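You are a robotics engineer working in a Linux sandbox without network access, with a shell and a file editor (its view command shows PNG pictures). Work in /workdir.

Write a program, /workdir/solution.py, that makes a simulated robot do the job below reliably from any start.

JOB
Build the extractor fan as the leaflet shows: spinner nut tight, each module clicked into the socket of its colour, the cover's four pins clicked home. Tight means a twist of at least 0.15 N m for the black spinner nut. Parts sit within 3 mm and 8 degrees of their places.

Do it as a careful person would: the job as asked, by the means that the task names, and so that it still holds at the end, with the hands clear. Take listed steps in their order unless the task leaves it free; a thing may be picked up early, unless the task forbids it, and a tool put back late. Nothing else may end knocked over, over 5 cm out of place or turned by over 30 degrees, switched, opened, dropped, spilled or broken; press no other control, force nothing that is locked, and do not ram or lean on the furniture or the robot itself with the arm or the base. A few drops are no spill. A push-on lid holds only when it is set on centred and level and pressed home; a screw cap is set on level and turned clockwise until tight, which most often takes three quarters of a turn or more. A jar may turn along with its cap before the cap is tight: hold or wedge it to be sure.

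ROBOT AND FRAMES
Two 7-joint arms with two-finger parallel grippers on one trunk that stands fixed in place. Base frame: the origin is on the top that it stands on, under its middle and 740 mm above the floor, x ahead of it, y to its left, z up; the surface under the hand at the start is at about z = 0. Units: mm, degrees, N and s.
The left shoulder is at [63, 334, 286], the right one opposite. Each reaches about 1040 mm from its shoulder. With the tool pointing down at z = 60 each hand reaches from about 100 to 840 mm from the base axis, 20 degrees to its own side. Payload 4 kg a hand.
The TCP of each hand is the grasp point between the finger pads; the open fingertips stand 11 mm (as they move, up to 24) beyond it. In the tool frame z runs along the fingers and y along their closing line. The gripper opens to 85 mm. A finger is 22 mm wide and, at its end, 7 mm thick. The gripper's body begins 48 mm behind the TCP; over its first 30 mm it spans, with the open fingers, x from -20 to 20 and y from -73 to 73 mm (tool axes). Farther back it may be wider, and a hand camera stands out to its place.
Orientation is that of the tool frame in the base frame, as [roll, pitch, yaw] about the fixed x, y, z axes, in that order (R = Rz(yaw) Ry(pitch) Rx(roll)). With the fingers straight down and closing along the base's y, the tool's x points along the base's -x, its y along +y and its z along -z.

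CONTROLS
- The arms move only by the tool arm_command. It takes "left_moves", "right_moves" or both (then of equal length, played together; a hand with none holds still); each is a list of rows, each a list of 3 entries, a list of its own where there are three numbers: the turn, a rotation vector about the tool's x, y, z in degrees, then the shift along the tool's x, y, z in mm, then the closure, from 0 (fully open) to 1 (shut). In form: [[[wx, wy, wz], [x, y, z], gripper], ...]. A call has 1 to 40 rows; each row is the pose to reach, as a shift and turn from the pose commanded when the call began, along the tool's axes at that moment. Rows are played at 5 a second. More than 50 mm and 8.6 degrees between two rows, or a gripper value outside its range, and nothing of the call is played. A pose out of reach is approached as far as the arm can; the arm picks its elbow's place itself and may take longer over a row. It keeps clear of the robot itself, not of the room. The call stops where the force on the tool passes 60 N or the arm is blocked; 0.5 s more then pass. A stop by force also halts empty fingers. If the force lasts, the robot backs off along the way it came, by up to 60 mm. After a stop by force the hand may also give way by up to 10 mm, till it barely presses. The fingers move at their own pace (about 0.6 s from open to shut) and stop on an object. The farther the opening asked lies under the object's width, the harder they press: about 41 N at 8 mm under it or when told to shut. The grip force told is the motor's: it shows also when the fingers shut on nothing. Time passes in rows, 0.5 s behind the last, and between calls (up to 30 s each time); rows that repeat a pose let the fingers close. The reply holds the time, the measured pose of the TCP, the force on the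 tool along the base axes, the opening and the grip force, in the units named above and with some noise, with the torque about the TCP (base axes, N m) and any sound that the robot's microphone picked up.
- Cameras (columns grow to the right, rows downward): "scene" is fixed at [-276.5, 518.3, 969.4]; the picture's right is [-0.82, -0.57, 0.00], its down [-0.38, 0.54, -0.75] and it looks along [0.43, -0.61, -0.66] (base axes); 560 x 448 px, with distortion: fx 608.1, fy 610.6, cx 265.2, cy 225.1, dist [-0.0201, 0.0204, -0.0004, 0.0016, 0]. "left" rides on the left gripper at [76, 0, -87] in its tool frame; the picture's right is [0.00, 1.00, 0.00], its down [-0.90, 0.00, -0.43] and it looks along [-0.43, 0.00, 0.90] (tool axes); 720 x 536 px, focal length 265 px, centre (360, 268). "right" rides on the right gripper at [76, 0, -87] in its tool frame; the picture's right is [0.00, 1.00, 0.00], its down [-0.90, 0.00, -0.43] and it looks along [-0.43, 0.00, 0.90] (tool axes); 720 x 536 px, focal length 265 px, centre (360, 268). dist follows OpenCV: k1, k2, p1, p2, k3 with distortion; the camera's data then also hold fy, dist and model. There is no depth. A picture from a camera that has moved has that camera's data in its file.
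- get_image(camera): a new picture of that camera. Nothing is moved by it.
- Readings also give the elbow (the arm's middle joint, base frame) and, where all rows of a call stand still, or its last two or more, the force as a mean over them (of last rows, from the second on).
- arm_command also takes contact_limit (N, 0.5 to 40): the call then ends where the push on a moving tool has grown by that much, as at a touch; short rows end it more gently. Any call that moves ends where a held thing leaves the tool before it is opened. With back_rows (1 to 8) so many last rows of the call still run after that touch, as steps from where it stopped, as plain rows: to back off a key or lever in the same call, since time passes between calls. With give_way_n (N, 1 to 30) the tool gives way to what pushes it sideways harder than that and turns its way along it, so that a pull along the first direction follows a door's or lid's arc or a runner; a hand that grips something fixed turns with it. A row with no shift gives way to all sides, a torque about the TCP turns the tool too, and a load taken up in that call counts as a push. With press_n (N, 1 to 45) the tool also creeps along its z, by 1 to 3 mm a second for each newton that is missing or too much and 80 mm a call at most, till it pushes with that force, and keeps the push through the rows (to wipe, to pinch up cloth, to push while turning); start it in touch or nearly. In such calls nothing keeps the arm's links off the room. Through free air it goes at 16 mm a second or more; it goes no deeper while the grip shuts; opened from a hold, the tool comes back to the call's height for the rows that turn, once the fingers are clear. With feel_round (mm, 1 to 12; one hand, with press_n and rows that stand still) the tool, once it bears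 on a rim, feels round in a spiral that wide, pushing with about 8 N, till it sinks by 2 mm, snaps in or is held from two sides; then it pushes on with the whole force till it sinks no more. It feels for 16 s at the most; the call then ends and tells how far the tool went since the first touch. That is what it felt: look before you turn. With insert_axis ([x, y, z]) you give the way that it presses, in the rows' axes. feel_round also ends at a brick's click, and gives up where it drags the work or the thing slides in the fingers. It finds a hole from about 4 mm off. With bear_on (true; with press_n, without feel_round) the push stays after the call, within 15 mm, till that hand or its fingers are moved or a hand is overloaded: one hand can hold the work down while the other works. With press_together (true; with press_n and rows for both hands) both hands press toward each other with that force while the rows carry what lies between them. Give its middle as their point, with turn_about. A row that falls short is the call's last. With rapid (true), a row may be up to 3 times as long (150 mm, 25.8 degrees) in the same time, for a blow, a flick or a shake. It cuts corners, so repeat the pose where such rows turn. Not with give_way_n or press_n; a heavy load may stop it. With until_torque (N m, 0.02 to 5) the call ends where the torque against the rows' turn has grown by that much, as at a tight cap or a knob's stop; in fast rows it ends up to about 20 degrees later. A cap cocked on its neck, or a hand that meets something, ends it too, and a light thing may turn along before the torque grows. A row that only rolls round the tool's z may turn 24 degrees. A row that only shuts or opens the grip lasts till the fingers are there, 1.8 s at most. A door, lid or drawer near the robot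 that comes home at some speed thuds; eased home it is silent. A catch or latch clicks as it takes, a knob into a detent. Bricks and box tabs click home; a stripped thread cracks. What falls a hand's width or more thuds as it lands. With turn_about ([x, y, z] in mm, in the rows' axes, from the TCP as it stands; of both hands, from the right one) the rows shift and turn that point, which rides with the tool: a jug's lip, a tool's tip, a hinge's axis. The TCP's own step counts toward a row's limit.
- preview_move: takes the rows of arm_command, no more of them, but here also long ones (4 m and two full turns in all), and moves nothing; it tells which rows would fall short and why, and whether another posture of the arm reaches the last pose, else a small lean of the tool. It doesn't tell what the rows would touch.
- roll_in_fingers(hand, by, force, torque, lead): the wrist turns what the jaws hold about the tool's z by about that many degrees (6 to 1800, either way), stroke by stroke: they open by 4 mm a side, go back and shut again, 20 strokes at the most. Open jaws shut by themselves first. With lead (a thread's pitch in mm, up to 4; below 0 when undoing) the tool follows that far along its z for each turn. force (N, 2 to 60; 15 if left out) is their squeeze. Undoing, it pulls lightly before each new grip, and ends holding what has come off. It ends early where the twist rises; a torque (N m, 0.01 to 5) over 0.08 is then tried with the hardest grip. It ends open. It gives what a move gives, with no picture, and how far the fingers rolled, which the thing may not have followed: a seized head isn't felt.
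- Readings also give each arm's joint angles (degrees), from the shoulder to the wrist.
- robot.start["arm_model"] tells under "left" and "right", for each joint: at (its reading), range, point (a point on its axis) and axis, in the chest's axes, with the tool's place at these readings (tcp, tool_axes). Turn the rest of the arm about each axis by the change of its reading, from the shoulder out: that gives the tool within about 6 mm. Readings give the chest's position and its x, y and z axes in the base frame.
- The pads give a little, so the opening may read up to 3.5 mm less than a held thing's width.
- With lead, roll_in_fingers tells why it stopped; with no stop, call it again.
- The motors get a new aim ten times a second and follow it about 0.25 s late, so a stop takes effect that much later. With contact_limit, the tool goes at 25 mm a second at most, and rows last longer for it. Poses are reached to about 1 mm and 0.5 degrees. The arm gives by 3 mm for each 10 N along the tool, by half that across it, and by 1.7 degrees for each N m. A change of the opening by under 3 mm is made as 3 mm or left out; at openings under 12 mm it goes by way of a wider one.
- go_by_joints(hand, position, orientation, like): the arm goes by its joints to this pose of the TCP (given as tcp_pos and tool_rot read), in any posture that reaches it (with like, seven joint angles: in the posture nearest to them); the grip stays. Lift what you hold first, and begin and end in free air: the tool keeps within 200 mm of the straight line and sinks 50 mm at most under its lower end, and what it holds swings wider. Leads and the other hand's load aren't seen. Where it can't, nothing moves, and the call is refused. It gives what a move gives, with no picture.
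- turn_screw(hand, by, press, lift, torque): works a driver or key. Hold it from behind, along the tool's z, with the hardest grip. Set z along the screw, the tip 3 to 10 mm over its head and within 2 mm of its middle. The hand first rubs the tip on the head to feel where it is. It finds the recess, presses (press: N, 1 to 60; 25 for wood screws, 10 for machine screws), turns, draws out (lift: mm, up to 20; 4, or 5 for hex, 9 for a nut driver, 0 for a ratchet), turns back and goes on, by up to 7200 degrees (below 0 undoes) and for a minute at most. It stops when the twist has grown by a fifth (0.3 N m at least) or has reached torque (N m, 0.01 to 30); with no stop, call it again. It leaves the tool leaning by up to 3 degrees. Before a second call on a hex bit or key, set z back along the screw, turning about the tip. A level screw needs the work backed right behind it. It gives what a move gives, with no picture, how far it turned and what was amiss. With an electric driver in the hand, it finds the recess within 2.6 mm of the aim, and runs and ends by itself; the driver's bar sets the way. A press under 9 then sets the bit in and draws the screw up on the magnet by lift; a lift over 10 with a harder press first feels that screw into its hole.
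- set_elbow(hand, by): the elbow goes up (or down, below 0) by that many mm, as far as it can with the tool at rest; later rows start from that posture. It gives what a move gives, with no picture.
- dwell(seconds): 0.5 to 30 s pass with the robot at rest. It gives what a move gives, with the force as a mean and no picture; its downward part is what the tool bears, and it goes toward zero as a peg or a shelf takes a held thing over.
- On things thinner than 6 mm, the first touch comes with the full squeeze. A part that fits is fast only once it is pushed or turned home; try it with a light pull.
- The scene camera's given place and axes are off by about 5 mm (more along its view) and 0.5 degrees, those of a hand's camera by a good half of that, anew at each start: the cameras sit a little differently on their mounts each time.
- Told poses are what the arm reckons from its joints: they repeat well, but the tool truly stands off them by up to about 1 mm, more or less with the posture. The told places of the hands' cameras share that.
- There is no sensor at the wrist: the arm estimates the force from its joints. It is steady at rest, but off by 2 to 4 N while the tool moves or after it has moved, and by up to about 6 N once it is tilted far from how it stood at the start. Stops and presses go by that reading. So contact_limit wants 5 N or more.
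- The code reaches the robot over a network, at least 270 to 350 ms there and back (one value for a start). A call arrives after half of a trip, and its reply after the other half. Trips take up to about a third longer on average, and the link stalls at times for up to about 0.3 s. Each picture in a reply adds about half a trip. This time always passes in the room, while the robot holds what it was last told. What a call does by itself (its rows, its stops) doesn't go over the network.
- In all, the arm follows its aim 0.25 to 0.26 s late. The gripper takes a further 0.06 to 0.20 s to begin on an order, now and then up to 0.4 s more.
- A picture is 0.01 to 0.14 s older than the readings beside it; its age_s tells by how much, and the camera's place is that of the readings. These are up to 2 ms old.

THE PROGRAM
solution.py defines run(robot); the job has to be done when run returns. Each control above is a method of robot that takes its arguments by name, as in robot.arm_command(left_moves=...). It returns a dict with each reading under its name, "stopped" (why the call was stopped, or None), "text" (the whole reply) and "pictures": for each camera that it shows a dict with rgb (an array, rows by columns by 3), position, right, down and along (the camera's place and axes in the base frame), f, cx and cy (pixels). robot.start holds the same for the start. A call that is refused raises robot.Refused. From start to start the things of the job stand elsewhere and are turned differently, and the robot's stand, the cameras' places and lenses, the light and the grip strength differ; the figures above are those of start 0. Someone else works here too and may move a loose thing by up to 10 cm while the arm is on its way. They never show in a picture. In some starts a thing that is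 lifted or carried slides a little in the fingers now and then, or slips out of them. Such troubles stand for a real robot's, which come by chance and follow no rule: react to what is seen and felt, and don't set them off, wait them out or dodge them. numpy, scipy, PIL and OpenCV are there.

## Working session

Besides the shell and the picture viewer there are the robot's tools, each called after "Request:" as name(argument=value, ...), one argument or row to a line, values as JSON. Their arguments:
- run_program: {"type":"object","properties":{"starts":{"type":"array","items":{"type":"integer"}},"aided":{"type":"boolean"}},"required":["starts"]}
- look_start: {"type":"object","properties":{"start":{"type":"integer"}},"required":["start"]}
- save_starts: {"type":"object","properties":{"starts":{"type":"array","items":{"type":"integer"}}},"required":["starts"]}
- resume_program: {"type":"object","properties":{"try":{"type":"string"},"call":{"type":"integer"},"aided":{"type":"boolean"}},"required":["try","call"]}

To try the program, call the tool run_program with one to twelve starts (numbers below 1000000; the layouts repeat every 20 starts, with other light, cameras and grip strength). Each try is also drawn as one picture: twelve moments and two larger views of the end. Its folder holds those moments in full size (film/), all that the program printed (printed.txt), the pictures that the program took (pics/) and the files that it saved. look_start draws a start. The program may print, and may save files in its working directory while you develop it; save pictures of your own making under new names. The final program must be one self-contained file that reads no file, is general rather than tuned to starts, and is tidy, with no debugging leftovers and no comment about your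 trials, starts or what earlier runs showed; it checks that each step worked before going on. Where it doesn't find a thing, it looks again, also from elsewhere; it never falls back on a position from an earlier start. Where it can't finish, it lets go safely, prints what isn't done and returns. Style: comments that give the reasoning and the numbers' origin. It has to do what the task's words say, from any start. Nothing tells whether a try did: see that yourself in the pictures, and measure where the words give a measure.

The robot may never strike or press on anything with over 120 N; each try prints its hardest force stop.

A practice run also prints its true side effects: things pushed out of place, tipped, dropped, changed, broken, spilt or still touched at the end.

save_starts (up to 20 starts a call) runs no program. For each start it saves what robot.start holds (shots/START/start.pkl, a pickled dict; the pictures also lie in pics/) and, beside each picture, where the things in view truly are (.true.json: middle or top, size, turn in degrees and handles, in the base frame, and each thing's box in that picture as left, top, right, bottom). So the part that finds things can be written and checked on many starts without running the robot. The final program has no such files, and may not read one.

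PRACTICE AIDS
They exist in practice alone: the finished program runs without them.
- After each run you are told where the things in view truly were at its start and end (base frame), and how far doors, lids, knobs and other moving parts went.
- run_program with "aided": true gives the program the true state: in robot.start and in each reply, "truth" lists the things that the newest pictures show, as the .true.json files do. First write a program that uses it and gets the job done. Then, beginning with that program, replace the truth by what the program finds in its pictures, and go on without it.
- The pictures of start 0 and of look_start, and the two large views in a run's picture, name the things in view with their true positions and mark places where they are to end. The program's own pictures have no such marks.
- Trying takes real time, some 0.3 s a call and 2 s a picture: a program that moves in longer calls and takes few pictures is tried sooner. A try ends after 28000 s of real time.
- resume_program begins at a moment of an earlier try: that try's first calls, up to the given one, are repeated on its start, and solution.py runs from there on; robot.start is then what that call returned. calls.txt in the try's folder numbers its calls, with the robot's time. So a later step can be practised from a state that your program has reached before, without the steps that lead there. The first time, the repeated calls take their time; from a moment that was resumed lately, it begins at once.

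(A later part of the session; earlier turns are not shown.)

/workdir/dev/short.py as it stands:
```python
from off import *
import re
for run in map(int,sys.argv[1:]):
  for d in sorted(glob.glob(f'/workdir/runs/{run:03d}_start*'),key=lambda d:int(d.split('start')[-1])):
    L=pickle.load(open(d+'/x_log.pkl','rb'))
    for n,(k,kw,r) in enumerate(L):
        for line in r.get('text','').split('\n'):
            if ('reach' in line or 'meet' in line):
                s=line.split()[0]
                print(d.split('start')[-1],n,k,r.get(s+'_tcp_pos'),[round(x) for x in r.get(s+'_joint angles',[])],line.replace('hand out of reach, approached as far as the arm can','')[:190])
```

```bash
cd /workdir; sed -n 1,330p src/5_job.py
```

```text
# -------------------------------------------------------------------------------------- the job

GOOD = 0.6      # a thing counts as seen when this share of its outline lies on edges
TOUCH = 7       # N: the lightest push that stands out from the arm's own reading error
SPARE = 14      # the fingers open this much wider than what they go round
ATTEMPTS = 9    # for each part
SIDES = [(180, 25), (90, 25), (270, 25), (180, -35)]    # slanting views from all round: bearing, lean


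def outside(corners, points):
    """How far each point lies outside the outline round some corners (below 0 inside)."""
    sides = ConvexHull(corners).equations
    return (points[..., :2] @ sides[:, :2].T + sides[:, 2]).max(-1)


class Scene:
    """What is known of the table, and the looking that it takes."""

    def __init__(self, robot):
        self.hands = [Hand(robot, 'left'), Hand(robot, 'right')]
        self.parts = kit()
        self.motor, self.impeller, self.nut, *_, self.cover = self.parts[:-len(POSTS)]
        self.housing = self.rack = None     # their poses
        self.board = None                   # its corners
        self.level = 9.0                    # the board's top; measured once the housing is found

    # ---- what stands where

    def things(self, but=None):
        """All that is known to stand about, as (shape, pose)."""
        things = [(HOUSING, self.housing), (RACK, self.rack)]
        for part in self.parts:
            carrier = next((hand for hand in self.hands if hand.load is part), None)
            if part is but:
                continue
            if carrier:
                things.append((part.shape, carrier.pose @ carrier.held))
            else:
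                things.append((part.shape, part.pose if part.seat is None else self.housing @ part.seat))
        return [(shape, pose) for shape, pose in things if pose is not None]

    def over_ground(self, points):
        """The points' heights over the board or, beside it, the table."""
        return points[:, 2] - np.where(outside(self.board, points) < 0, self.level, 0)

    def room(self, pose, width, but=None):
        """The gap that a hand has to all around it when it comes down to a pose."""
        points = apply(pose, hand_points(width))
        # The table is free from the board to the arms. What stands on the other sides isn't looked
        # at; it is taken to rise as steeply as the leaflet does.
        free = np.vstack([self.board, [(self.hands[0].shoulder[0], y) for y in self.board[:, 1]]])
        gaps = [(points[:, 2] / 2 + 16 - outside(free, points)).min(),
                self.over_ground(apply(pose, BODY)).min()]
        points = np.vstack([points + (0, 0, up) for up in (0, 15, 30)])
        return min(gaps + [shape.gap(apply(inv(where), points)) for shape, where in self.things(but)
                           if norm(where[:2, 3] - pose[:2, 3]) < 300])

    def place(self, part):
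        """Where a part belongs. The shaft stands where the part before sits, within its play."""
        below = {self.impeller: self.motor, self.nut: self.impeller}.get(part)
        at = apply(below.seat, (0, 0, below.height))[:2] if below else part.home[:2]
        return self.housing @ frame((*at, part.home[2]))

    def misfit(self, part):
        """How far a part is from its place: sideways, upward, and in degrees."""
        off = inv(self.place(part)) @ part.pose
        turn = abs(wrap(yaw_of(off), part.period)) if part.period else 0
        return norm(off[:2, 3]), off[2, 3], max(turn, tilt_of(off))

    def free_spot(self, part):
        """The place on the board with the most room round it."""
        places = PLAN_PLACES[::10, ::10].reshape(-1, 2)
        places = places[outside(self.board, places) < -40]
        others = [(shape, inv(pose)) for shape, pose in self.things(but=part)]
        return max(places, key=lambda at: min([-outside(self.board, at)] + [
            shape.gap(apply(back, [(*at, self.level + 10)])) for shape, back in others]))

    # ---- getting about

    def other(self, hand):
        return self.hands[hand is self.hands[0]]

    def make_way(self, hand, point):
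        """Takes a hand off to its own side of a point; the robot doesn't keep the two hands apart."""
        if hand.outward * (hand.pose[1, 3] - point[1]) < 330:
            y = np.clip(point[1] + hand.outward * 410, hand.shoulder[1] - 500, hand.shoulder[1] + 500)
            self.travel(hand, hand.rest(y), alone=False)

    def travel(self, hand, goal, alone=True):
        """Takes a hand up, over everything and down to a goal; the other makes way first."""
        if alone:
            self.make_way(self.other(hand), min((goal[:3, 3], apply(goal, (0, 0, -WRIST))),
                                                key=lambda point: hand.outward * point[1]))
        lowest = hand_points(hand.width)
        if hand.load:
            lowest = np.vstack([lowest, apply(hand.held, hand.load.shape.corners)])
        clear = self.level + PLATE_HEIGHT + BUILT_HEIGHT + 10
        up, over = (raised(pose, max(0, clear - apply(pose, lowest)[:, 2].min())) for pose in (hand.pose, goal))
        if near(up, over, 6, 6):
            hand.move(goal, pace=25)
            return
        hand.raise_elbow()
        if not hand.load:
            hand.move(up, over, goal, pace=45)
            return
        hand.move(up, over, pace=25)
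        if over[2, 3] > goal[2, 3] + 1 and hand.lower(over[2, 3] - goal[2, 3], 12, pace=5):
            raise Setback(f'the {hand.load.name} met something on its way down')

    def look_at(self, target, distance, hand=None, around=180, lean=0, only=False):
        """A view of a point from about the given side and lean, by the given hand if it can."""
        # The camera's axis slants back toward the fingers; along this ray the point shows above them.
        ray = np.array([-np.sin(np.radians(9)), 0, np.cos(np.radians(9))])
        target, ways = np.asarray(target, float), []
        for one, turn, extra, farther in product([hand] if only else self.hands, range(-90, 91, 30),
                                                 range(-30, 31, 10), (1, 1.2)):
            pose = tool_pose(target, one.bearing(target) + around + turn, np.clip(lean + extra, -45, 40))
            pose = pose @ frame(-farther * distance * ray - CAMERA)
            reluctance = 5 * (one is not hand) if hand else norm(one.pose[:2, 3] - target[:2]) / 250
            ways.append((one.strain(pose) + abs(turn) / 25 + abs(extra) / 7 + 10 * farther + reluctance,
                         one, pose))
        for cost, one, pose in sorted(ways, key=lambda way: way[0]):
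            if cost < np.inf and (self.board is None or self.room(pose, 60) > 5):
                self.travel(one, pose)
                return one.look()
        raise Setback(f'no hand can look at {target.round()}')

    # ---- finding the housing

    def track(self, *views, leeway=5):
        """Updates the housing's pose, for it slides a little whenever it is worked on."""
        shape, within = (HOUSING, np.eye(4)) if self.cover.seat is None else (COVER, self.cover.seat)
        others = [thing for thing in self.things() if thing[0] not in (shape, HOUSING)]
        match = fit(shape, self.housing @ within, views, (leeway, leeway, 1, 0, 0, 4),
                    (2 * leeway, 1.2 * leeway, 0.6 * leeway, 2), others)
        if match.support < GOOD:
            raise Setback('the housing is not where it was')
        self.housing = match.pose @ inv(within)

    def find_housing(self):
        """Searches the table in front of both arms."""
        for around, y in product((180, 110), (-200, 100, -450)):
            view = self.look_at((300, y, 0), 400, around=around)
            guess = spot_housing(view, self.level + PLATE_HEIGHT)
            if guess is not None:
                match = fit(HOUSING, guess, [view], (8, 8, 4, 0, 0, 5), (8, 5, 3, 2))
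                if match.support > GOOD:
                    self.housing = match.pose
                    return
        raise Setback('the housing was not found')

    def calibrate(self, hand):
        """Finds how the camera sits on its mount: seen from all sides, the housing must agree."""
        views = [self.look_at(self.housing[:3, 3], 200, hand, around, lean, only=True)
                 for around, lean in ((265, 0), (180, 25), (95, 0))]
        match = fit(HOUSING, self.housing, views, (8, 8, 5, 0, 0, 4), (10, 6, 4, 3, 2, 2),
                    mount=(3, 3, 5, 0.4, 0.4, 0.4))
        if match.support < GOOD:
            raise Setback(f'the {hand.side} camera could not be calibrated')
        hand.mount, self.housing = hand.mount @ match.mount, match.pose
        self.level = self.housing[2, 3] - PLATE_HEIGHT

    def survey(self):
        """Finds the housing and the board, calibrates both cameras and notes where the parts are."""
        self.find_housing()
        views = []
        for hand in self.hands:
            self.calibrate(hand)
            views.append(self.look_at(self.housing[:3, 3] + (0, hand.outward * 190, 0), 300, hand))
        self.board = spot_board(views, self.level)
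        if self.board is None:
            raise Setback('the board was not found')
        for view in views:
            self.note(view, self.parts)
        self.search(self.parts)
        row = [part.pose[:2, 3] for part in self.parts if part.shape is PIN and part.pose is not None]
        if len(row) == len(POSTS):      # the rack runs along the pins
            along = max((pin - row[0] for pin in row), key=norm)
            self.rack = frame((*np.mean(row, axis=0), self.level), (0, 0, bearing(along)))

    # ---- finding the parts

    def recognise(self, view, part, expected=None):
        """The part's pose if a view shows it standing on the board or in the rack, or None."""
        shape, level = (PIN_IN_RACK, self.level + 2) if part.shape is PIN else (part.shape, self.level)
        others = [thing for thing in self.things(but=part) if thing[0] is not RACK or shape is not PIN_IN_RACK]
        best, found = -np.inf, None
        for guess in spot_part(view, part, level, outside(self.board, PLAN_PLACES) < 10):
            if any(other.gap(apply(inv(where) @ guess, [part.middle])) < 3 for other, where in others):
                continue
            close = [thing for thing in others if norm(thing[1][:2, 3] - guess[:2, 3]) < 200]
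            match = fit(shape, guess, [view], (6, 6, 1, 0, 0, 15), (8, 6, 4, 2.5, 2), close)
            # The pins are all alike; the one meant is the nearest.
            score = match.support - (0 if expected is None else norm((guess - expected)[:2, 3]) / 100)
            if (match.shown > 0.6 and match.support > GOOD + 0.1 and score > best
                    and view.shows_colour(shape, match.pose, close, part.colour)):
                best, found = score, match.pose
        return found

    def make_out(self, views, part):
        """How sure it is that several views show the part, anywhere and any way up, and its pose."""
        others = self.things(but=part)
        region = outside(self.board, PLAN_PLACES) < 200
        guesses = [raised(self.place(part), up) for up in {0, part.loose, part.entry}]
        if part is self.cover:
            guesses += [guess for view, pose in product(views, [*guesses, frame((0, 0, self.level))])
                        for guess in spot_part(view, part, pose[2, 3], region)]
        else:
            guesses += spot_fallen(views, part, np.arange(6, self.level + PLATE_HEIGHT + BUILT_HEIGHT, 8), region)
        best, found = 0, None
        for guess in guesses:
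            middle = apply(guess, [part.middle])
            if any(other is part.shape and norm(apply(where, part.middle) - middle) < 14 for other, where in others):
                continue    # it is another pin
            close = [thing for thing in others if norm(thing[1][:2, 3] - guess[:2, 3]) < 170]
            match = fit(part.shape, guess, views, (5, 5, 5, 10, 10, 20), (9, 6, 3.5, 2), close, frame(middle[0]))
            corners, upright = apply(match.pose, part.shape.corners), tilt_of(match.pose) < 10
            # It must rest on something, and it can reach into another thing only where that has a hole.
            gaps = [other.gap(apply(inv(where), corners)) for other, where in close]
            gap = min([self.over_ground(corners).min()] + [max(gap, 0) if upright else gap for gap in gaps])
            score = match.overall * min(1, 0.5 + match.shown) - 0.04 * max(0, abs(gap) - 2) + 0.05 * upright
            if len(part.widths) > 1:    # a module; where no lettering shows, it stands on its head
                score += min(lettering(views, part, match.pose), 0.25) + 0.08 * (tilt_of(match.pose) > 150)
            if score > best and sum(view.shows_colour(part.shape, match.pose, close, part.colour)
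                                    for view in views) > 1:
                best, found = score, match.pose
        return best, found if best > GOOD else None

    def note(self, view, parts):
        for part in parts:
            if part.pose is None:
                part.pose = self.recognise(view, part)

    def search(self, parts):
        """Looks over the whole board for missing parts, stretch by stretch. Gives each stretch's views."""
        middle = self.board.mean(0)
        length = max(np.diff(self.board[:3], axis=0), key=norm)
        stretches = {share: [] for share in (-0.35, 0, 0.35)}
        for (around, lean), share in product(SIDES, stretches):
            if any(part.pose is None for part in parts):
                view = self.look_at((*(middle + share * length), self.level), 300, None, around, lean / 2)
                stretches[share].append(view)
                self.note(view, parts)
        return stretches.values()

    def sight(self, part):
        """Looks at a part from close by, for it may have been moved or have fallen. Gives the last view."""
        for _ in range(5):
            stretches = self.search([part])
            if part.pose is None:
                _, part.pose = max((self.make_out(views, part) for views in stretches), key=lambda seen: seen[0])
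                part.upset = True
            if part.pose is None:
                break
            expected = apply(part.pose, part.middle)
            if part.upset:
                expected[2] = min(expected[2], self.level + 20 + PLATE_HEIGHT * (
                    norm(expected[:2] - self.housing[:2, 3]) < 110))
                views = [self.look_at(expected, 200, None, *side) for side in SIDES]
                _, part.pose = self.make_out(views, part)
            else:
                views = [self.look_at(apply(part.pose, (0, 0, part.height)), 215, self.best_grip(part)[0])]
                part.pose = self.recognise(views[0], part, part.pose)
            if part.pose is not None and norm((apply(part.pose, part.middle) - expected)[:2]) < 50:
                return views[-1]
        raise Setback(f'the {part.name} was not found')

    def inspect(self, hand, *parts):
        """Measures from two viewpoints how parts sit in their places."""
        top = apply(self.place(parts[0]), (0, 0, parts[0].height))
        at_hand = norm(hand.pose[:2, 3] - top[:2]) < 30
        views = [hand.look() if at_hand else self.look_at(top, 190, hand, around=240),
                 self.look_at(top, 190, hand, lean=15)]
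        if self.cover not in parts:
            self.track(*views)
        for part in parts:
            others = [] if part is self.cover else self.things(but=part)
            match = fit(part.shape, part.pose, views, (2, 2, 3, 2, 2, 8), (9, 6, 4, 2.5, 2), others)
            if match.support < GOOD - 0.1:
                raise Setback(f'the {part.name} is not seen in its place')
            part.pose = match.pose


class Job(Scene):
    """The handwork."""

    # ---- choosing a grip

    def ways_in(self, part, held):
        """The tool poses that put a held part in its place. It keeps its turn as far as it can."""
        place = self.place(part)
        if part.period:
            off = yaw_of(part.pose) - yaw_of(place)
            return [spun(place, off - wrap(off, part.period)) @ inv(held)]
        return [spun(place, yaw) @ inv(held) for yaw in range(0, 360, 15)]

    def ways_down(self, part, held, spot):
        """The tool poses that stand a held part on a spot of the board, or else lay it on its side."""
        lean = lean_against(held)
        if abs(lean) > 60 or part.shape is PIN:
            lean = np.clip(lean - np.copysign(90, lean), -55, 40)
        points = np.vstack([apply(held, part.shape.corners), *finger_corners(max(part.widths))])
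        poses = [tool_pose((*spot, 0), yaw, lean) for yaw in range(0, 360, 15)]
        return [raised(pose, self.level - apply(pose, points)[:, 2].min()) for pose in poses]

    def best_grip(self, part):
        """The hand, tool pose and width by which a part is best taken and brought on."""
        spot = self.free_spot(part) if part.fallen else None
        best = (np.inf, None)
        for (cost, pose, width), hand in product(grips(part), self.hands):
            held = inv(pose) @ part.pose
            cost += hand.strain(pose)
            if cost < best[0]:
                ways = self.ways_in(part, held) if part.goes_in(held) else self.ways_down(part, held, spot)
                cost += min(map(hand.strain, ways))
            if cost < best[0]:
                cost += max(0, 8 - self.room(pose, width + SPARE, but=part)) ** 2 / 4
            if cost < best[0]:
                best = (cost, (hand, pose, width))
        if best[1] is None:
            raise Setback(f'the {part.name} is out of reach')
        return best[1]

    def best_way(self, hand, ways, height=0):
        """Which of several tool poses suits the hand with its load best."""
        return np.argmin([hand.strain(pose) + max(0, 8 - self.room(raised(pose, height), hand.width + SPARE,
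                                                                   hand.load)) for pose in ways])

    # ---- taking and leaving
```

```bash
cd /workdir; sed -n 331,800p src/5_job.py
```

```text
    def take(self, part, view):
        """Grips a part that a view has just shown, and lifts it. Gives the hand that holds it."""
        hand, grip, width = self.best_grip(part)
        self.make_way(self.other(hand), self.housing[:3, 3])
        within = inv(part.pose) @ grip
        hover = (apply(part.pose, part.shape.corners)[:, 2].max() + 15
                 - apply(grip, np.vstack(finger_corners(width)))[:, 2].min())
        hand.closure = 1 - (width + SPARE) / 85
        self.travel(hand, raised(grip, hover))
        views, others = [view, hand.look()], self.things(but=part)
        shape, axes = part.shape, frame(apply(part.pose, part.middle))
        if shape is PIN and not part.fallen:
            shape, others = PIN_IN_RACK, [thing for thing in others if thing[0] not in (RACK, COVER)]
        match = fit(shape, part.pose, views, (3, 3, 1, 0, 0, 5), others=others, axes=axes)
        if match.support < GOOD - 0.2 * part.upset:
            raise Setback(f'the {part.name} is no longer where it was seen')
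        part.pose = fit(shape, match.pose, views[1:], (1, 1, 0, 0, 0, 2), (3, 2), others, axes).pose
        grip = part.pose @ within
        hand.move(raised(grip, hover - 8), pace=6)
        hand.lower(hand.pose[2, 3] - grip[2, 3], TOUCH, pace=4)
        part.upset = True
        if hand.pose[2, 3] > grip[2, 3] + 3:
            hand.balked.append(grip)
            raise Setback(f'the fingers met something over the {part.name}')
        hand.open_to(0)
        if abs(hand.width - width) > 3.5:
            raise Setback(f'the fingers closed on {hand.width:.0f} mm, not on the {part.name}')
        hand.load, hand.held, hand.heard = part, inv(hand.pose) @ part.pose, ''
        hand.held[1, 3] = 0     # the jaws have centred it
        hand.rise(22, pace=6)
        return hand

    def let_go(self, hand):
        part = hand.load
        part.pose = hand.pose @ hand.held
        hand.open_to(hand.width + SPARE)
        hand.rise(part.height - part.grip + 22)

    def set_down(self, hand):
        """Sets the held part down: a pin in the hole that it came from, if any, else on a free spot."""
        part = hand.load
        ways = self.ways_down(part, hand.held, self.free_spot(part))
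        if part.shape is PIN and not part.fallen:
            ways = [part.pose @ inv(hand.held)]
        self.travel(hand, raised(ways[self.best_way(hand, ways)], 22))
        hand.lower(27, TOUCH)
        self.let_go(hand)

    # ---- setting a part in

    def check_load(self, hand, view):
        """Measures how the part lies in the fingers now: it may have slid or swung between the pads."""
        part, others = hand.load, self.things(but=hand.load)
        pads = hand.pose @ frame((0, 0, tip_length(hand.width) - 4))
        twist = 1 if len(part.widths) > 1 or part.fallen else 5
        guess = hand.pose @ hand.held
        steady = fit(part.shape, guess, [view], (0.7, 0.5, 0.4, 0, 0, twist), (3, 2), others, pads)
        slid = fit(part.shape, guess, [view], (3, 0.5, 3, 0.5, 5, twist), (14, 9, 6, 4, 2.5, 2), others, pads)
        # A part that stood upright was gripped just as planned, so a change needs strong evidence.
        match = slid if slid.support > steady.support + (0 if part.fallen else 0.12) else steady
        if match.support > GOOD:    # else, as with the black nut in shade, touch has to tell
            hand.held = inv(hand.pose) @ match.pose

    def set_in(self, hand):
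        """Carries the held part to its place and lowers it until it rests there."""
        def goal(height):
            return raised(self.ways_in(part, hand.held)[way], height)

        def height():
            return (inv(self.place(part)) @ hand.pose @ hand.held)[2, 3]

        part = hand.load
        way = self.best_way(hand, self.ways_in(part, hand.held), part.loose)
        self.travel(hand, goal(part.entry + 14))
        for aside in [(0, 0), (0, 0), (1, 0), (-1, 0), (0, 1), (0, -1)]:
            for over in (6, 3):
                view = hand.look()
                self.check_load(hand, view)
                if part is not self.cover:      # the cover hides the housing, which was measured just before
                    self.track(view)
                hand.move(frame((*aside, 0)) @ goal(part.entry + over), pace=6)
            hand.lower(height() - part.loose + 5, TOUCH)
            if part.loose + 2 < height() < (part.entry + part.loose) / 2:
                hand.lower(height() - part.loose + 10, 15)      # it is deep in its guide, but sticks
            if height() < part.loose + 2.5:
                return
            hand.rise(part.entry + 10 - height(), pace=6)
        raise Setback(f'the {part.name} does not go in')

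    def press(self, part):
        """Presses a part home with shut fingertips, harder each time, until it has clicked."""
        def goal(yaw, lean):
            # Pressed a little toward the middle, the housing can't tip off its blocks.
            top = apply(self.housing, (*np.multiply(part.home[:2], 0.98), part.home[2] + part.height))
            return tool_pose(top, yaw, lean) @ frame((0, 0, -tip_length(0)))

        def cost(hand, yaw, lean):
            return hand.strain(goal(yaw, lean)) + lean + norm(hand.pose[:2, 3] - self.housing[:2, 3]) / 400

        ways = product(self.hands, yaw_of(self.housing) + np.arange(0, 360, 90), (0, 5))
        hand, *posture = min(ways, key=lambda way: cost(*way))
        hand.closure, hand.heard = 1.0, ''
        self.travel(hand, raised(goal(*posture), part.loose + 15))
        self.track(hand.look())
        hand.move(raised(goal(*posture), part.loose + 4), pace=6)
        # One that has clicked in the fingers only needs seating.
        for force in (14,) if part.clicked else (22, 31, 40):
            # The arm gives by up to 0.6 mm for each newton.
            hand.lower(hand.pose[2, 3] - goal(*posture)[2, 3] + 0.7 * force, force)
            if part.clicked or 'snap' in hand.heard:
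                break
        else:
            hand.play([hand.aim] * 10, press_n=45)
        part.clicked |= 'snap' in hand.heard
        part.pose = self.place(part)
        hand.rise(25)
        return hand

    # ---- the nut

    def run_down(self, hand):
        """Screws the held nut nearly home; a tight one would take the loose housing along."""
        self.nut.pose = raised(self.place(self.nut), 1.3)
        hand.roll((self.nut.loose - 0.9) / THREAD_PITCH * 360)
        hand.open_to(44)
        hand.rise(45)

    def true_up(self, hand):
        """Turns the impeller back to how it was set in, if the work on the nut has turned it."""
        impeller = self.impeller
        turned = wrap(yaw_of(impeller.pose) - yaw_of(self.housing), impeller.period)
        if abs(turned) > 3:
            hub = apply(self.place(impeller), (0, 0, impeller.grip + tip_length(32)))
            hand.closure = 1 - 48 / 85
            self.travel(hand, raised(tool_pose(hub, hand.bearing(hub) + 180), 40))
            hand.lower(40, TOUCH, pace=4)
            hand.open_to(0)
            hand.move(spun(hand.aim, turned))       # the tool's z points down
            hand.open_to(48)
            hand.rise(45)

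    def hold_housing(self, hand):
        """Grips a post from outside, leaning far over to leave the shaft to the other hand."""
        def grip(post):
            inward = bearing(self.housing[:3, :3] @ (*np.negative(post), 0))
            return tool_pose(apply(self.housing, (*post, 24)), inward, 38) @ frame((0, 0, -12))

        post = min(POSTS, key=lambda at: abs(wrap(yaw_of(grip(at)) + 90 * hand.outward)))
        hand.closure = 1 - 36 / 85
        self.travel(hand, grip(post) @ frame((0, 0, -60)), alone=False)
        self.track(hand.look())
        hand.move(grip(post) @ frame((0, 0, -20)), pace=10)
        hand.move(grip(post), pace=6)
        hand.open_to(0)
        if abs(hand.width - 15) > 3.5:
            raise Setback('the post was not caught')

    def tighten(self):
        """Turns the nut tight, stroke by stroke, while the other hand holds the housing."""
        def grip(hand):
            # The strokes run from this yaw 70 degrees on, with the camera away from the holding hand.
            top = apply(self.place(nut), (0, 0, nut.grip + max(height, 1) + tip_length(26)))
            return tool_pose(top, 145 + 90 * hand.outward)

        nut, height = self.nut, 0
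        hand = min(self.hands, key=lambda hand: hand.strain(grip(hand)))
        holder = self.other(hand)
        self.impeller.pose = self.housing @ self.impeller.seat
        self.inspect(hand, nut, self.impeller)
        height = self.misfit(nut)[1]
        self.true_up(hand)
        hand.closure = 1 - 44 / 85
        self.travel(hand, raised(grip(hand), 70))
        self.hold_housing(holder)
        self.track(hand.look())
        hand.move(raised(grip(hand), 20), pace=10)
        tight = 0
        for _ in range(int((height + 3) / THREAD_PITCH * 360 / 70)):
            hand.move(grip(hand), pace=6)
            # 0.4 N m leaves a margin over the 0.15 asked for; a second stop shows that it holds.
            tight = tight + 1 if hand.roll(70, torque=0.4) else 0
            height -= THREAD_PITCH * 70 / 360
            if tight == 2:
                break
        nut.pose = self.place(nut)
        hand.open_to(44)
        hand.rise(45)
        self.withdraw(holder)
        self.make_way(holder, self.housing[:3, 3])
        if not tight:
            raise Setback('the nut did not come tight')
        return hand

    # ---- the whole

    def fit_part(self, part, afresh):
        """Fits a part. One that already rests in its place is only fastened, unless afresh."""
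        if part is self.cover and not part.upset:
            self.track(self.look_at(self.housing[:3, 3], 200, self.hands[1]))
        view = self.sight(part)
        aside, height, turn = self.misfit(part)
        fast = part.clicked or (part is self.nut and height < part.loose - 1.5)
        hand = self.hands[0]
        if aside > 3 or height > part.loose + 2.5 or turn > 8 or (afresh and not fast):
            hand = self.take(part, view)
            if not part.goes_in(hand.held):
                raise Setback(f'the {part.name} has to be turned over first')
            self.set_in(hand)
            if part is self.nut:
                self.run_down(hand)
            else:
                if part.loose and not part.fallen:
                    hand.lower(part.loose + 8, 15)      # well within what the fingers hold by friction
                part.clicked = part.loose > 0 and 'snap' in hand.heard
                self.let_go(hand)
        if part is self.nut:
            hand = self.tighten()
        elif part.loose:
            hand = self.press(part)
        if not part.clicked:
            self.inspect(hand, part)
            aside, height, turn = self.misfit(part)
            if np.hypot(aside, height) > 2.3 or turn > 6:   # a margin on the 3 mm and 8 degrees asked for
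                raise Setback(f'the {part.name} sits {np.hypot(aside, height):.1f} mm and {turn:.0f} degrees off')
        part.seat = inv(self.housing) @ part.pose
        if part is self.cover:      # from here on its holes stand for the posts
            part.seat = spun(frame(part.home), yaw_of(part.seat) - wrap(yaw_of(part.seat), 180))
            self.housing = part.pose @ inv(part.seat)

    def withdraw(self, hand):
        """Lets an empty hand out of whatever it has come against."""
        if hand.closure == 1 and hand.width > 3:
            hand.open_to(hand.width + 20)
        if hand.pose[2, 3] < self.level + PLATE_HEIGHT + BUILT_HEIGHT + 30:
            hand.move(hand.pose @ frame((0, 0, -60)), pace=10)

    def recover(self):
        """Frees both hands after a setback and makes sure of the housing."""
        for hand in self.hands:
            if hand.load:
                self.set_down(hand)
            else:
                self.withdraw(hand)
        for hand in self.hands:
            if abs(hand.joints[2]) > 65:
                self.make_way(self.other(hand), hand.pose[:3, 3])
                hand.unwind()
        cover = self.cover
        if cover.seat is None and cover.pose is not None and norm((cover.pose - self.housing)[:2, 3]) < 120:
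            return      # it hides the housing
        try:
            self.track(self.look_at(self.housing[:3, 3], 230), leeway=12)
        except Setback:
            self.find_housing()

    def persist(self, name, step):
        """Tries a step, which is told the attempt's number, until it works. Tells whether it did."""
        for attempt in range(ATTEMPTS):
            try:
                if attempt and self.board is not None:
                    self.recover()
                step(attempt)
                return True
            except Setback as setback:
                print(f'{name}: {setback}')
        return False

    def clear_hands(self, attempt):
        for hand in self.hands:
            if hand.load:
                self.set_down(hand)
            self.withdraw(hand)
        for hand in self.hands:
            self.make_way(hand, self.housing[:3, 3])

    def build(self):
        if self.persist('survey', lambda attempt: self.survey()):
            for part in self.parts:
                if not self.persist(part.name, lambda attempt: self.fit_part(part, attempt % 2 == 0)):
                    break
                print(f'{part.name}: fitted')
            self.persist('clearing the hands', self.clear_hands)
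        left = [part.name for part in self.parts if part.seat is None]
        print(f'Not fitted: {", ".join(left)}.' if left else 'The fan is built.')


def run(robot):
    Job(robot).build()
```

```bash
cd /workdir; cat dev/build.sh; cat dev/hook.py 2>/dev/null | head -120; ls dev; nproc; python -m pyflakes solution.py 2>&1 | head
```

```text
#!/bin/bash
# build.sh [clean | RUNDIR CALL]
cd /workdir; cat src/[1-9]_*.py > dev/sol.py; cp dev/sol.py solution.py
if [ "$1" != clean ]; then cat dev/hook.py >> solution.py
 if [ -n "$2" ]; then echo "_RESUME=('$1',$2)" >> solution.py; else echo "_RESUME=None" >> solution.py; fi; fi
python -c "import solution" && wc -l solution.py


# ======== development only
import re as _re, pickle as _pk, time as _t, traceback as _tb, inspect as _in
_LOG=[];_CUR=[];_run=run;_fit=fit
def _load(d):
    import glob,os
    d='/workdir/runs/'+d;L=_pk.load(open(d+'/x_log.pkl','rb'))
    fs=iter([f for f in sorted(glob.glob(d+'/pics/*.png'),key=lambda f:int(os.path.basename(f).split('_')[0])) if not os.path.basename(f).startswith('000')])
    for m,kw,rep in L[1:]:
        for c,p in rep['pictures'].items():
            if 'file' not in p: p['file']=next(fs)
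    return L
_print=print;_TXT=[]
def print(*a,**k):
    if not _RESUME or len(_LOG)>_RESUME[1]:
        t=' '.join(map(str,a));_TXT.append(t)
        if not t.startswith(('#',' ')) and not t.endswith(': fitted'): _print(f'[{len(_LOG)-1}]',t)
class _Rec:
    def __init__(s,r):
        s.r=r;s.start=r.start;s.Refused=r.Refused;s.n=0;s.old=[]
        if _RESUME:
            s.old=_load(_RESUME[0])[:_RESUME[1]+1];s.start=s.old[0][2]
        _LOG.append(('start',{},s.start))
    def __getattr__(s,k):
        def f(**kw):
            if s.n+1<len(s.old):
                s.n+=1;m,_,rep=s.old[s.n];assert m==k,('diverged',s.n,m,k)
                for p in rep['pictures'].values(): p['rgb']=cv2.imread(p['file'])[...,::-1].copy()
                _LOG.append((k,kw,rep));return rep
            rep=_inject(s.r,k,kw);_LOG.append((k,kw,rep));s.n+=1
            if k!='get_image':
                a=kw.get('hand') or ('left' if 'left_moves' in kw else 'right')
                who=[x.function for x in _in.stack(0)[1:7] if x.function not in('play','call')]
                extra=' '.join(l for l in rep['text'].split('\n') if not l.startswith(('left_','right_','chest','time_s','left joints','right joints')))
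                extra=_re.sub(r'(left|right) joints allow a turn.*?\]','',extra).strip()
                extra=_re.sub(r'stops so far.*? N','',extra).replace('the force on the tool changed by as much as was asked','touch').replace("; the commanded pose now lies on the row's line, as far along as the tool got",'')
                print(f"#{s.n} {rep['time_s']} {a[0]} {'<'.join(who[:3])} {rep[a+'_tcp_pos']} y{wrap(rep[a+'_tool_rot'][2]+180):.0f} w{rep[a+'_grip_width']} F{rep[a+'_wrist_force']} q{[round(x) for x in rep[a+'_joint angles']]} {kw.get('contact_limit','')} {extra[:200]}")
            else:
                for t in rep.get('truth') or []:
                    if _CUR and _CUR[-1] in t['name'].split() and t.get('centre') and (_CUR[-1]!='pin' or t['centre'][2] not in(25,90)): print('      true',t['name'][:12],t['centre'],'yaw',t.get('yaw'),'tilt',t.get('tilt'))
            return rep
        return f
_DROP={};_JOB=[];_ji=Job.__init__
def _init(self,r): _JOB.append(self);_ji(self,r)
Job.__init__=_init
def _inject(r,k,kw):
    """recovery practice: open the fingers after so many carried rows"""
    if k=='arm_command' and len(kw)==1:
        (key,rows),=kw.items();h=_JOB[0].hands[key[0]=='r']
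        if h.load and h.load.name in _DROP and rows[0][2]>0.99:
            left=_DROP[h.load.name];_DROP[h.load.name]-=len(rows)
            if left<len(rows):
                del _DROP[h.load.name];o=max(0,1-(h.width+10)/85)
                rep=r.arm_command(**{key:rows[:left]+[[a,b,o] for a,b,_ in (rows+rows[-1:]*4)[left:left+3]]})
                rep=r.arm_command(**{key:[[[0,0,0],[0,0,0],1.0]]*5})
                print('drop',h.load.name,'at',np.round(rep[h.side+'_tcp_pos']))
                return {**rep,'stopped':'the held thing left the tool'}
    return getattr(r,k)(**kw)
def _name(sh):
    return next((k for k,v in globals().items() if v is sh),sh.stuff[0])
def fit(shape,pose,views,*a,**k):
    m=_fit(shape,pose,views,*a,**k);who=_in.stack(0)[1].function
    if who not in('recognise','make_out'):
        print(f"   fit {who} {_name(shape)} n{len(_LOG)-1} sup {m.support:.2f} shown {m.shown:.2f} at {m.pose[:3,3].round(1)} yaw {yaw_of(m.pose):.1f} tilt {tilt_of(m.pose):.1f} moved {(m.pose[:3,3]-pose[:3,3]).round(1)}",
              *([m.mount[:3,3].round(1),turn_of(m.mount).round(2)] if k.get('mount') else []))
    return m
_rec=Job.recognise
def _recognise(self,view,part,*a,**k):
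    r=_rec(self,view,part,*a,**k)
    if r is not None: print(f"   recognised {part.name} n{len(_LOG)-1} at {r[:3,3].round(1)} yaw {yaw_of(r):.1f} tilt {tilt_of(r):.0f}")
    return r
Job.recognise=_recognise
_mo=Job.make_out
def _make_out(self,views,part):
    s,r=_mo(self,views,part)
    print(f"   made out {part.name} n{len(_LOG)-1} score {s:.2f}",*([] if r is None else [apply(r,(0,0,part.height/2)).round(1),f"tilt {tilt_of(r):.0f} axis {bearing(r[:3,2]):.0f}"]))
    return s,r
Job.make_out=_make_out
_fp=Job.fit_part
def _fit_part(self,part,*a):
    _CUR.append(part.name.split()[0]);return _fp(self,part,*a)
Job.fit_part=_fit_part
def run(robot):
    t=_t.time();r=_Rec(robot)
    try: _run(r)
    except Exception: print(_tb.format_exc()[-900:])
    finally:
        _pk.dump([(k,kw,{**rep,'pictures':{c:{a:b for a,b in p.items() if a!='rgb'} for c,p in rep['pictures'].items()}}) for k,kw,rep in _LOG],open('x_log.pkl','wb'))
        print('real',round(_t.time()-t),'cpu',round(_t.process_time()),'fitted',sum(x.endswith(': fitted') for x in _TXT));open('log.txt','w').write('\n'.join(_TXT)+'\n')
a0.txt
a1.txt
base.py
build.sh
common.py
ed.py
eng.py
exp_drop.py
fallen.py
hook.py
kin.py
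meas_c.py
meas_h.py
meas_i.py
meas_p.py
mountL0.pkl
mountR0.pkl
off.py
pr.sh
sh.py
short.py
slide.py
sol.py
src_022
t1.py
t10.py
t11.py
t12.py
t13.py
t14.py
t15.py
t16.py
t17.py
t2.py
t3.py
t4.py
t5.py
t6.py
t7.py
t8.py
t9.py
who.py
2
python3.13: No module named pyflakes
```

```bash
cd /workdir; dev/build.sh
```

```text
1459 solution.py
```

Request:
run_program(
  starts=[24,25,26,28],
  aided=true,
)

```text
start 24: the program ran to its end; ended at 849 s after 359 calls; force stops 0; side effects: none; picture: runs/025_start24/film.png
truly, at the start (base frame, mm): fan motor middle [415.0, -10.0, 42.0], turned -90.0 degrees; fan impeller middle [227.0, 60.0, 21.0], turned -90.0 degrees; louvred fan cover middle [331.0, -420.0, 38.0], turned -90.0 degrees; black spinner nut middle [415.0, -90.0, 17.0], turned -90.0 degrees; blue timer module middle [195.0, -28.0, 22.0], turned -90.0 degrees; green humidity module middle [195.0, -84.0, 22.0], turned -90.0 degrees; orange terminal module middle [245.0, -28.0, 22.0], turned -90.0 degrees; red fuse module middle [245.0, -84.0, 22.0], turned -90.0 degrees; grey push pin middle [201.0, -355.0, 25.0], turned -90.0 degrees; grey push pin middle [201.0, -400.0, 25.0], turned -90.0 degrees; grey push pin middle [201.0, -445.0, 25.0], turned -90.0 degrees; grey push pin middle [201.0, -490.0, 25.0], turned -90.0 degrees; yellow t-shirt middle [489.0, -667.0, 39.0], its own corners (two of the hem, then the upper outer ends) [[482.0, -747.0, 6.0], [466.0, -671.0, 5.0], [587.0, -652.0, 5.0], [414.0, -726.0, 7.0]], the middle of its top edge [543.0, -575.0, 6.0], 17% lying open; extractor fan leaflet middle [580.0, -253.0, 133.0], turned -93.0 degrees; folded green t-shirt middle [456.0, 265.0, 40.0], turned -89.0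 degrees; shallow washing basket middle [498.0, -676.0, 43.0], turned -91.0 degrees
truly, at the end (base frame, mm): fan impeller middle [265.0, -211.0, 57.0], turned -93.0 degrees; louvred fan cover middle [266.0, -212.0, 79.0], turned -90.0 degrees; black spinner nut middle [265.0, -211.0, 77.0], turned -119.0 degrees; green humidity module middle [324.0, -268.0, 66.0], turned -90.0 degrees; grey push pin middle [200.0, -211.0, 90.0], turned -57.0 degrees; grey push pin middle [332.0, -212.0, 90.0], turned -44.0 degrees; grey push pin middle [266.0, -146.0, 90.0], turned -45.0 degrees; grey push pin middle [266.0, -278.0, 90.0], turned -47.0 degrees; folded green t-shirt middle [456.0, 265.0, 40.0], turned -89.0 degrees; yellow t-shirt middle [489.0, -667.0, 39.0], its own corners (two of the hem, then the upper outer ends) [[482.0, -747.0, 6.0], [466.0, -671.0, 5.0], [587.0, -652.0, 5.0], [414.0, -726.0, 7.0]], the middle of its top edge [543.0, -575.0, 6.0], 17% lying open; folded blue t-shirt middle [454.0, 257.0, 19.0], turned -91.0 degrees; shallow washing basket middle [498.0, -676.0, 43.0], turned -91.0 degrees; linen board middle [455.0, 258.0, 5.0], turned -90.0 degrees
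[359] The fan is built.
[359] real 1743 cpu 17 fitted 12

start 25: the program ran to its end; ended at 825 s after 354 calls; force stops 0; side effects: none; picture: runs/025_start25/film.png
truly, at the start (base frame, mm): fan motor middle [415.0, -10.0, 42.0], turned -90.0 degrees; fan impeller middle [227.0, 60.0, 21.0], turned -90.0 degrees; louvred fan cover middle [331.0, -420.0, 38.0], turned -90.0 degrees; black spinner nut middle [415.0, -90.0, 17.0], turned -90.0 degrees; blue timer module middle [195.0, -28.0, 22.0], turned -90.0 degrees; green humidity module middle [195.0, -84.0, 22.0], turned -90.0 degrees; orange terminal module middle [245.0, -28.0, 22.0], turned -90.0 degrees; red fuse module middle [245.0, -84.0, 22.0], turned -90.0 degrees; grey push pin middle [201.0, -355.0, 25.0], turned -90.0 degrees; grey push pin middle [201.0, -400.0, 25.0], turned -90.0 degrees; grey push pin middle [201.0, -445.0, 25.0], turned -90.0 degrees; grey push pin middle [201.0, -490.0, 25.0], turned -90.0 degrees; extractor fan leaflet middle [593.0, -246.0, 133.0], turned -88.0 degrees; yellow t-shirt middle [440.0, -661.0, 39.0], its own corners (two of the hem, then the upper outer ends) [[433.0, -742.0, 6.0], [417.0, -666.0, 5.0], [539.0, -647.0, 5.0], [365.0, -720.0, 7.0]], the middle of its top edge [495.0, -570.0, 6.0], 18% lying open; fan housing middle [265.0, -210.0, 49.0], turned -90.0 degrees; brown work board middle [315.0, -210.0, 25.0], turned -90.0 degrees
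truly, at the end (base frame, mm): fan impeller middle [264.0, -211.0, 57.0], turned -92.0 degrees; louvred fan cover middle [265.0, -211.0, 79.0], turned -92.0 degrees; black spinner nut middle [264.0, -211.0, 77.0], turned -119.0 degrees; green humidity module middle [320.0, -269.0, 66.0], turned -91.0 degrees; grey push pin middle [330.0, -213.0, 90.0], turned -47.0 degrees; grey push pin middle [200.0, -400.0, 25.0], turned -90.0 degrees; grey push pin middle [199.0, -209.0, 90.0], turned -63.0 degrees; grey push pin middle [267.0, -145.0, 90.0], turned -14.0 degrees; folded green t-shirt middle [456.0, 265.0, 40.0], turned -89.0 degrees; folded blue t-shirt middle [454.0, 257.0, 19.0], turned -91.0 degrees; yellow t-shirt middle [440.0, -661.0, 39.0], its own corners (two of the hem, then the upper outer ends) [[433.0, -742.0, 6.0], [417.0, -666.0, 5.0], [539.0, -647.0, 5.0], [365.0, -720.0, 7.0]], the middle of its top edge [495.0, -570.0, 6.0], 18% lying open; linen board middle [455.0, 258.0, 5.0], turned -90.0 degrees; shallow washing basket middle [450.0, -671.0, 43.0], turned -91.0 degrees
[333] pin 4: the left hand did not arrive: it fell short
[338] pin 4: the left hand did not arrive: it fell short
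[339] pin 4: go_by_joints was refused: it found no way there; nothing moved
[340] pin 4: go_by_joints was refused: it found no way there; nothing moved
[341] pin 4: go_by_joints was refused: it found no way there; nothing moved
[342] pin 4: go_by_joints was refused: it found no way there; nothing moved
[343] pin 4: go_by_joints was refused: it found no way there; nothing moved
[344] pin 4: go_by_joints was refused: it found no way there; nothing moved
[345] pin 4: go_by_joints was refused: it found no way there; nothing moved
[347] Not fitted: pin 4.
[347] real 1658 cpu 17 fitted 11

start 26: the program ran to its end; ended at 883 s after 381 calls; force stops 0; side effects: none; picture: runs/025_start26/film.png
truly, at the start (base frame, mm): fan motor middle [415.0, -10.0, 42.0], turned -90.0 degrees; fan impeller middle [227.0, 60.0, 21.0], turned -90.0 degrees; louvred fan cover middle [331.0, -420.0, 38.0], turned -90.0 degrees; black spinner nut middle [415.0, -90.0, 17.0], turned -90.0 degrees; blue timer module middle [195.0, -28.0, 22.0], turned -90.0 degrees; green humidity module middle [195.0, -84.0, 22.0], turned -90.0 degrees; orange terminal module middle [245.0, -28.0, 22.0], turned -90.0 degrees; red fuse module middle [245.0, -84.0, 22.0], turned -90.0 degrees; grey push pin middle [201.0, -355.0, 25.0], turned -90.0 degrees; grey push pin middle [201.0, -400.0, 25.0], turned -90.0 degrees; grey push pin middle [201.0, -445.0, 25.0], turned -90.0 degrees; extractor fan leaflet middle [576.0, -230.0, 133.0], turned -92.0 degrees; yellow t-shirt middle [430.0, -662.0, 39.0], its own corners (two of the hem, then the upper outer ends) [[424.0, -743.0, 6.0], [407.0, -667.0, 5.0], [529.0, -648.0, 5.0], [356.0, -721.0, 7.0]], the middle of its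 top edge [485.0, -571.0, 6.0], 17% lying open; shallow washing basket middle [440.0, -672.0, 43.0], turned -91.0 degrees; fan housing middle [265.0, -210.0, 49.0], turned -90.0 degrees; brown work board middle [315.0, -210.0, 25.0], turned -90.0 degrees
truly, at the end (base frame, mm): fan impeller middle [265.0, -211.0, 57.0], turned -94.0 degrees; louvred fan cover middle [266.0, -211.0, 79.0], turned -92.0 degrees; black spinner nut middle [265.0, -211.0, 77.0], turned -122.0 degrees; green humidity module middle [321.0, -270.0, 66.0], turned -92.0 degrees; orange terminal module middle [210.0, -153.0, 66.0], turned -93.0 degrees; grey push pin middle [331.0, -214.0, 90.0], turned -46.0 degrees; grey push pin middle [262.0, -277.0, 90.0], turned -47.0 degrees; grey push pin middle [269.0, -145.0, 90.0], turned -47.0 degrees; grey push pin middle [200.0, -208.0, 91.0], turned -18.0 degrees; yellow t-shirt middle [430.0, -662.0, 39.0], its own corners (two of the hem, then the upper outer ends) [[424.0, -743.0, 6.0], [407.0, -667.0, 5.0], [529.0, -648.0, 5.0], [356.0, -721.0, 7.0]], the middle of its top edge [485.0, -571.0, 6.0], 17% lying open; folded green t-shirt middle [456.0, 265.0, 40.0], turned -89.0 degrees; shallow washing basket middle [440.0, -672.0, 43.0], turned -91.0 degrees; folded blue t-shirt middle [454.0, 257.0, 19.0], turned -91.0 degrees; linen board middle [455.0, 258.0, 5.0], turned -90.0 degrees
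[65] impeller: the impeller is no longer where it was seen
[352] pin 4: the left hand did not arrive: it fell short
[381] The fan is built.
[381] real 1824 cpu 19 fitted 12

start 28: the program ran to its end; ended at 902 s after 378 calls; force stops 0; side effects: none; picture: runs/025_start28/film.png
truly, at the start (base frame, mm): fan motor middle [415.0, -10.0, 42.0], turned -90.0 degrees; fan impeller middle [227.0, 60.0, 21.0], turned -90.0 degrees; louvred fan cover middle [331.0, -420.0, 38.0], turned -90.0 degrees; black spinner nut middle [415.0, -90.0, 17.0], turned -90.0 degrees; blue timer module middle [195.0, -28.0, 22.0], turned -90.0 degrees; green humidity module middle [195.0, -84.0, 22.0], turned -90.0 degrees; orange terminal module middle [245.0, -28.0, 22.0], turned -90.0 degrees; red fuse module middle [245.0, -84.0, 22.0], turned -90.0 degrees; grey push pin middle [201.0, -355.0, 25.0], turned -90.0 degrees; grey push pin middle [201.0, -400.0, 25.0], turned -90.0 degrees; grey push pin middle [201.0, -445.0, 25.0], turned -90.0 degrees; grey push pin middle [201.0, -490.0, 25.0], turned -90.0 degrees; extractor fan leaflet middle [577.0, -164.0, 133.0], turned -92.0 degrees; yellow t-shirt middle [445.0, -669.0, 39.0], its own corners (two of the hem, then the upper outer ends) [[440.0, -750.0, 6.0], [422.0, -674.0, 5.0], [543.0, -653.0, 5.0], [372.0, -730.0, 7.0]], the middle of its top edge [498.0, -577.0, 6.0], 17% lying open; shallow washing basket middle [455.0, -678.0, 43.0], turned -90.0 degrees; folded green t-shirt middle [456.0, 265.0, 40.0], turned -89.0 degrees
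truly, at the end (base frame, mm): fan impeller middle [266.0, -211.0, 57.0], turned -92.0 degrees; louvred fan cover middle [267.0, -210.0, 79.0], turned -92.0 degrees; black spinner nut middle [266.0, -211.0, 77.0], turned -121.0 degrees; green humidity module middle [322.0, -269.0, 66.0], turned -91.0 degrees; grey push pin middle [332.0, -213.0, 90.0], turned -46.0 degrees; grey push pin middle [269.0, -145.0, 90.0], turned -44.0 degrees; grey push pin middle [264.0, -277.0, 90.0], turned -60.0 degrees; grey push pin middle [200.0, -209.0, 90.0], turned -25.0 degrees; folded green t-shirt middle [456.0, 265.0, 40.0], turned -89.0 degrees; folded blue t-shirt middle [454.0, 257.0, 19.0], turned -91.0 degrees; yellow t-shirt middle [445.0, -669.0, 39.0], its own corners (two of the hem, then the upper outer ends) [[440.0, -750.0, 6.0], [422.0, -674.0, 5.0], [543.0, -653.0, 5.0], [372.0, -730.0, 7.0]], the middle of its top edge [498.0, -577.0, 6.0], 17% lying open; linen board middle [455.0, 258.0, 5.0], turned -90.0 degrees; shallow washing basket middle [455.0, -678.0, 43.0], turned -90.0 degrees; extractor fan leaflet middle [577.0, -164.0, 133.0], turned -92.0 degrees
[378] The fan is built.
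[378] real 1843 cpu 19 fitted 12
```

```bash
cd /workdir; cat dev/pr.sh; W=210 dev/pr.sh 025 25 300 70
```

```text
#!/bin/bash
# pr.sh run start [from-call [lines]]
f=/workdir/runs/$(printf %03d $1)_start$2/log.txt
awk -v n=${3:-0} '/^#/{k=substr($1,2)+0} k>=n' $f | sed 's/ q\[[^]]*\]//; s/move<travel<//; s/<fit_part//; s/stopped in row [0-9]* ([a-z]* hand): //' | cut -c1-${W:-150} | head -${4:-200}awk: fatal: cannot open file `/workdir/runs/021_start25/log.txt' for reading: No such file or directory
```

```bash
cd /workdir; W=210 dev/pr.sh 025 26 338 40; cat dev/who.py; python dev/who.py 025; python dev/short.py 025 | cut -c1-250 | head -20
```

```text
from off import *
run=int(sys.argv[1])
for d in sorted(glob.glob(f'/workdir/runs/{run:03d}_start*'),key=lambda d:int(d.split('start')[-1])):
    st=int(d.split('start')[-1]);L=pickle.load(open(d+'/x_log.pkl','rb'));out=[]
    for line in open(d+'/log.txt'):
        if line.startswith('#') and 'open_to<take' in line:
            n=int(line.split()[0][1:]);s={'l':'left','r':'right'}[line.split()[2]];r=L[n][2]
            P=frame(r[s+'_tcp_pos']);P[:3,:3]=Rotation.from_euler('xyz',r[s+'_tool_rot'],degrees=True).as_matrix()
            lean=-np.degrees(np.arcsin(P[2,0]))
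            out.append(f"{s[0]}{yaw_of(P):.0f}/{lean:.0f}")
    print(st,' '.join(out))
24 l-241/-0 l-240/-0 l-239/-0 l90/-0 l-269/0 l-270/-0 l90/0 r-180/0 l74/-10 l72/-20 l72/-10 r-209/10
25 l-240/-0 l-240/0 l-241/0 l-269/0 l-270/-0 l-270/-0 l-270/-0 r-180/0 l73/-10 r-211/10 l74/-20
26 l-240/-0 l-238/-0 l-241/-0 l-270/-0 l-270/-0 l-270/0 l-269/-0 r-180/0 l73/-10 l73/-20 r-207/10 r-208/20
28 l-240/0 l-240/0 l-241/-0 l-270/-0 l-269/0 l-269/0 l-270/0 r-180/-0 l73/-10 l74/-10 r-206/10 l74/-20
24 3 set_elbow [393.7, -488.9, 307.5] [7, 10, 39, 98, -6, 75, -147] right : row 1
24 14 set_elbow [306.5, -190.7, 163.5] [60, 43, -10, 70, 7, 68, 85] left : row 1
24 18 set_elbow [390.0, -632.7, 279.9] [-30, 21, 18, 87, -7, 74, 7] right : row 1
24 22 set_elbow [389.7, 159.2, 279.6] [48, 11, 26, 101, -5, 70, 6] left : row 1
24 30 set_elbow [389.7, 267.7, 280.3] [39, 6, 32, 106, -3, 69, 4] left : row 1
24 33 set_elbow [238.6, -390.9, 262.3] [1, -15, 15, 127, 4, 67, -7] right : row 1
24 93 set_elbow [265.8, -209.3, 143.6] [61, 44, -15, 72, 12, 63, 136] left : row 1
24 99 set_elbow [390.0, -619.3, 279.8] [-36, 19, 7, 88, -2, 72, 2] right : row 1
24 232 set_elbow [245.4, -224.3, 171.1] [6, 8, -26, 129, 4, 54, -5] right : row 1
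24 251 set_elbow [267.3, -211.0, 151.3] [4, 7, -28, 135, 6, 39, -36] right : row 1
24 254 set_elbow [251.5, -219.4, 216.5] [1, 9, -32, 119, 4, 69, -6] right : row 1
24 258 set_elbow [223.8, -339.4, 156.8] [66, 55, -21, 50, 12, 68, 28] left : row 1
24 351 set_elbow [265.6, -277.2, 155.7] [-8, 10, -25, 131, 5, 50, -7] right : row 1
25 1 set_elbow [415.8, -416.7, 382.3] [36, 10, 61, 86, -8, 89, -155] right : row 1
25 8 set_elbow [390.1, -598.0, 279.9] [-28, 17, 14, 91, -4, 72, 4] right : row 1
25 10 set_elbow [224.8, -222.7, 164.5] [82, 43, 16, 70, -12, 68, -81] left : row 1
25 15 set_elbow [307.2, -190.5, 164.0] [55, 44, -18, 69, 14, 68, 80] left : row 1
25 23 set_elbow [283.0, -250.6, 165.6] [-5, 4, -26, 133, 3, 43, 93] right : row 1
25 32 set_elbow [238.2, -391.0, 262.9] [-13, -14, 5, 127, 1, 67, -2] right : row 1
25 92 set_elbow [265.7, -210.0, 144.0] [63, 45, -10, 70, 7, 65, 136] left : row 1awk: fatal: cannot open file `/workdir/runs/021_start26/log.txt' for reading: No such file or directory
```

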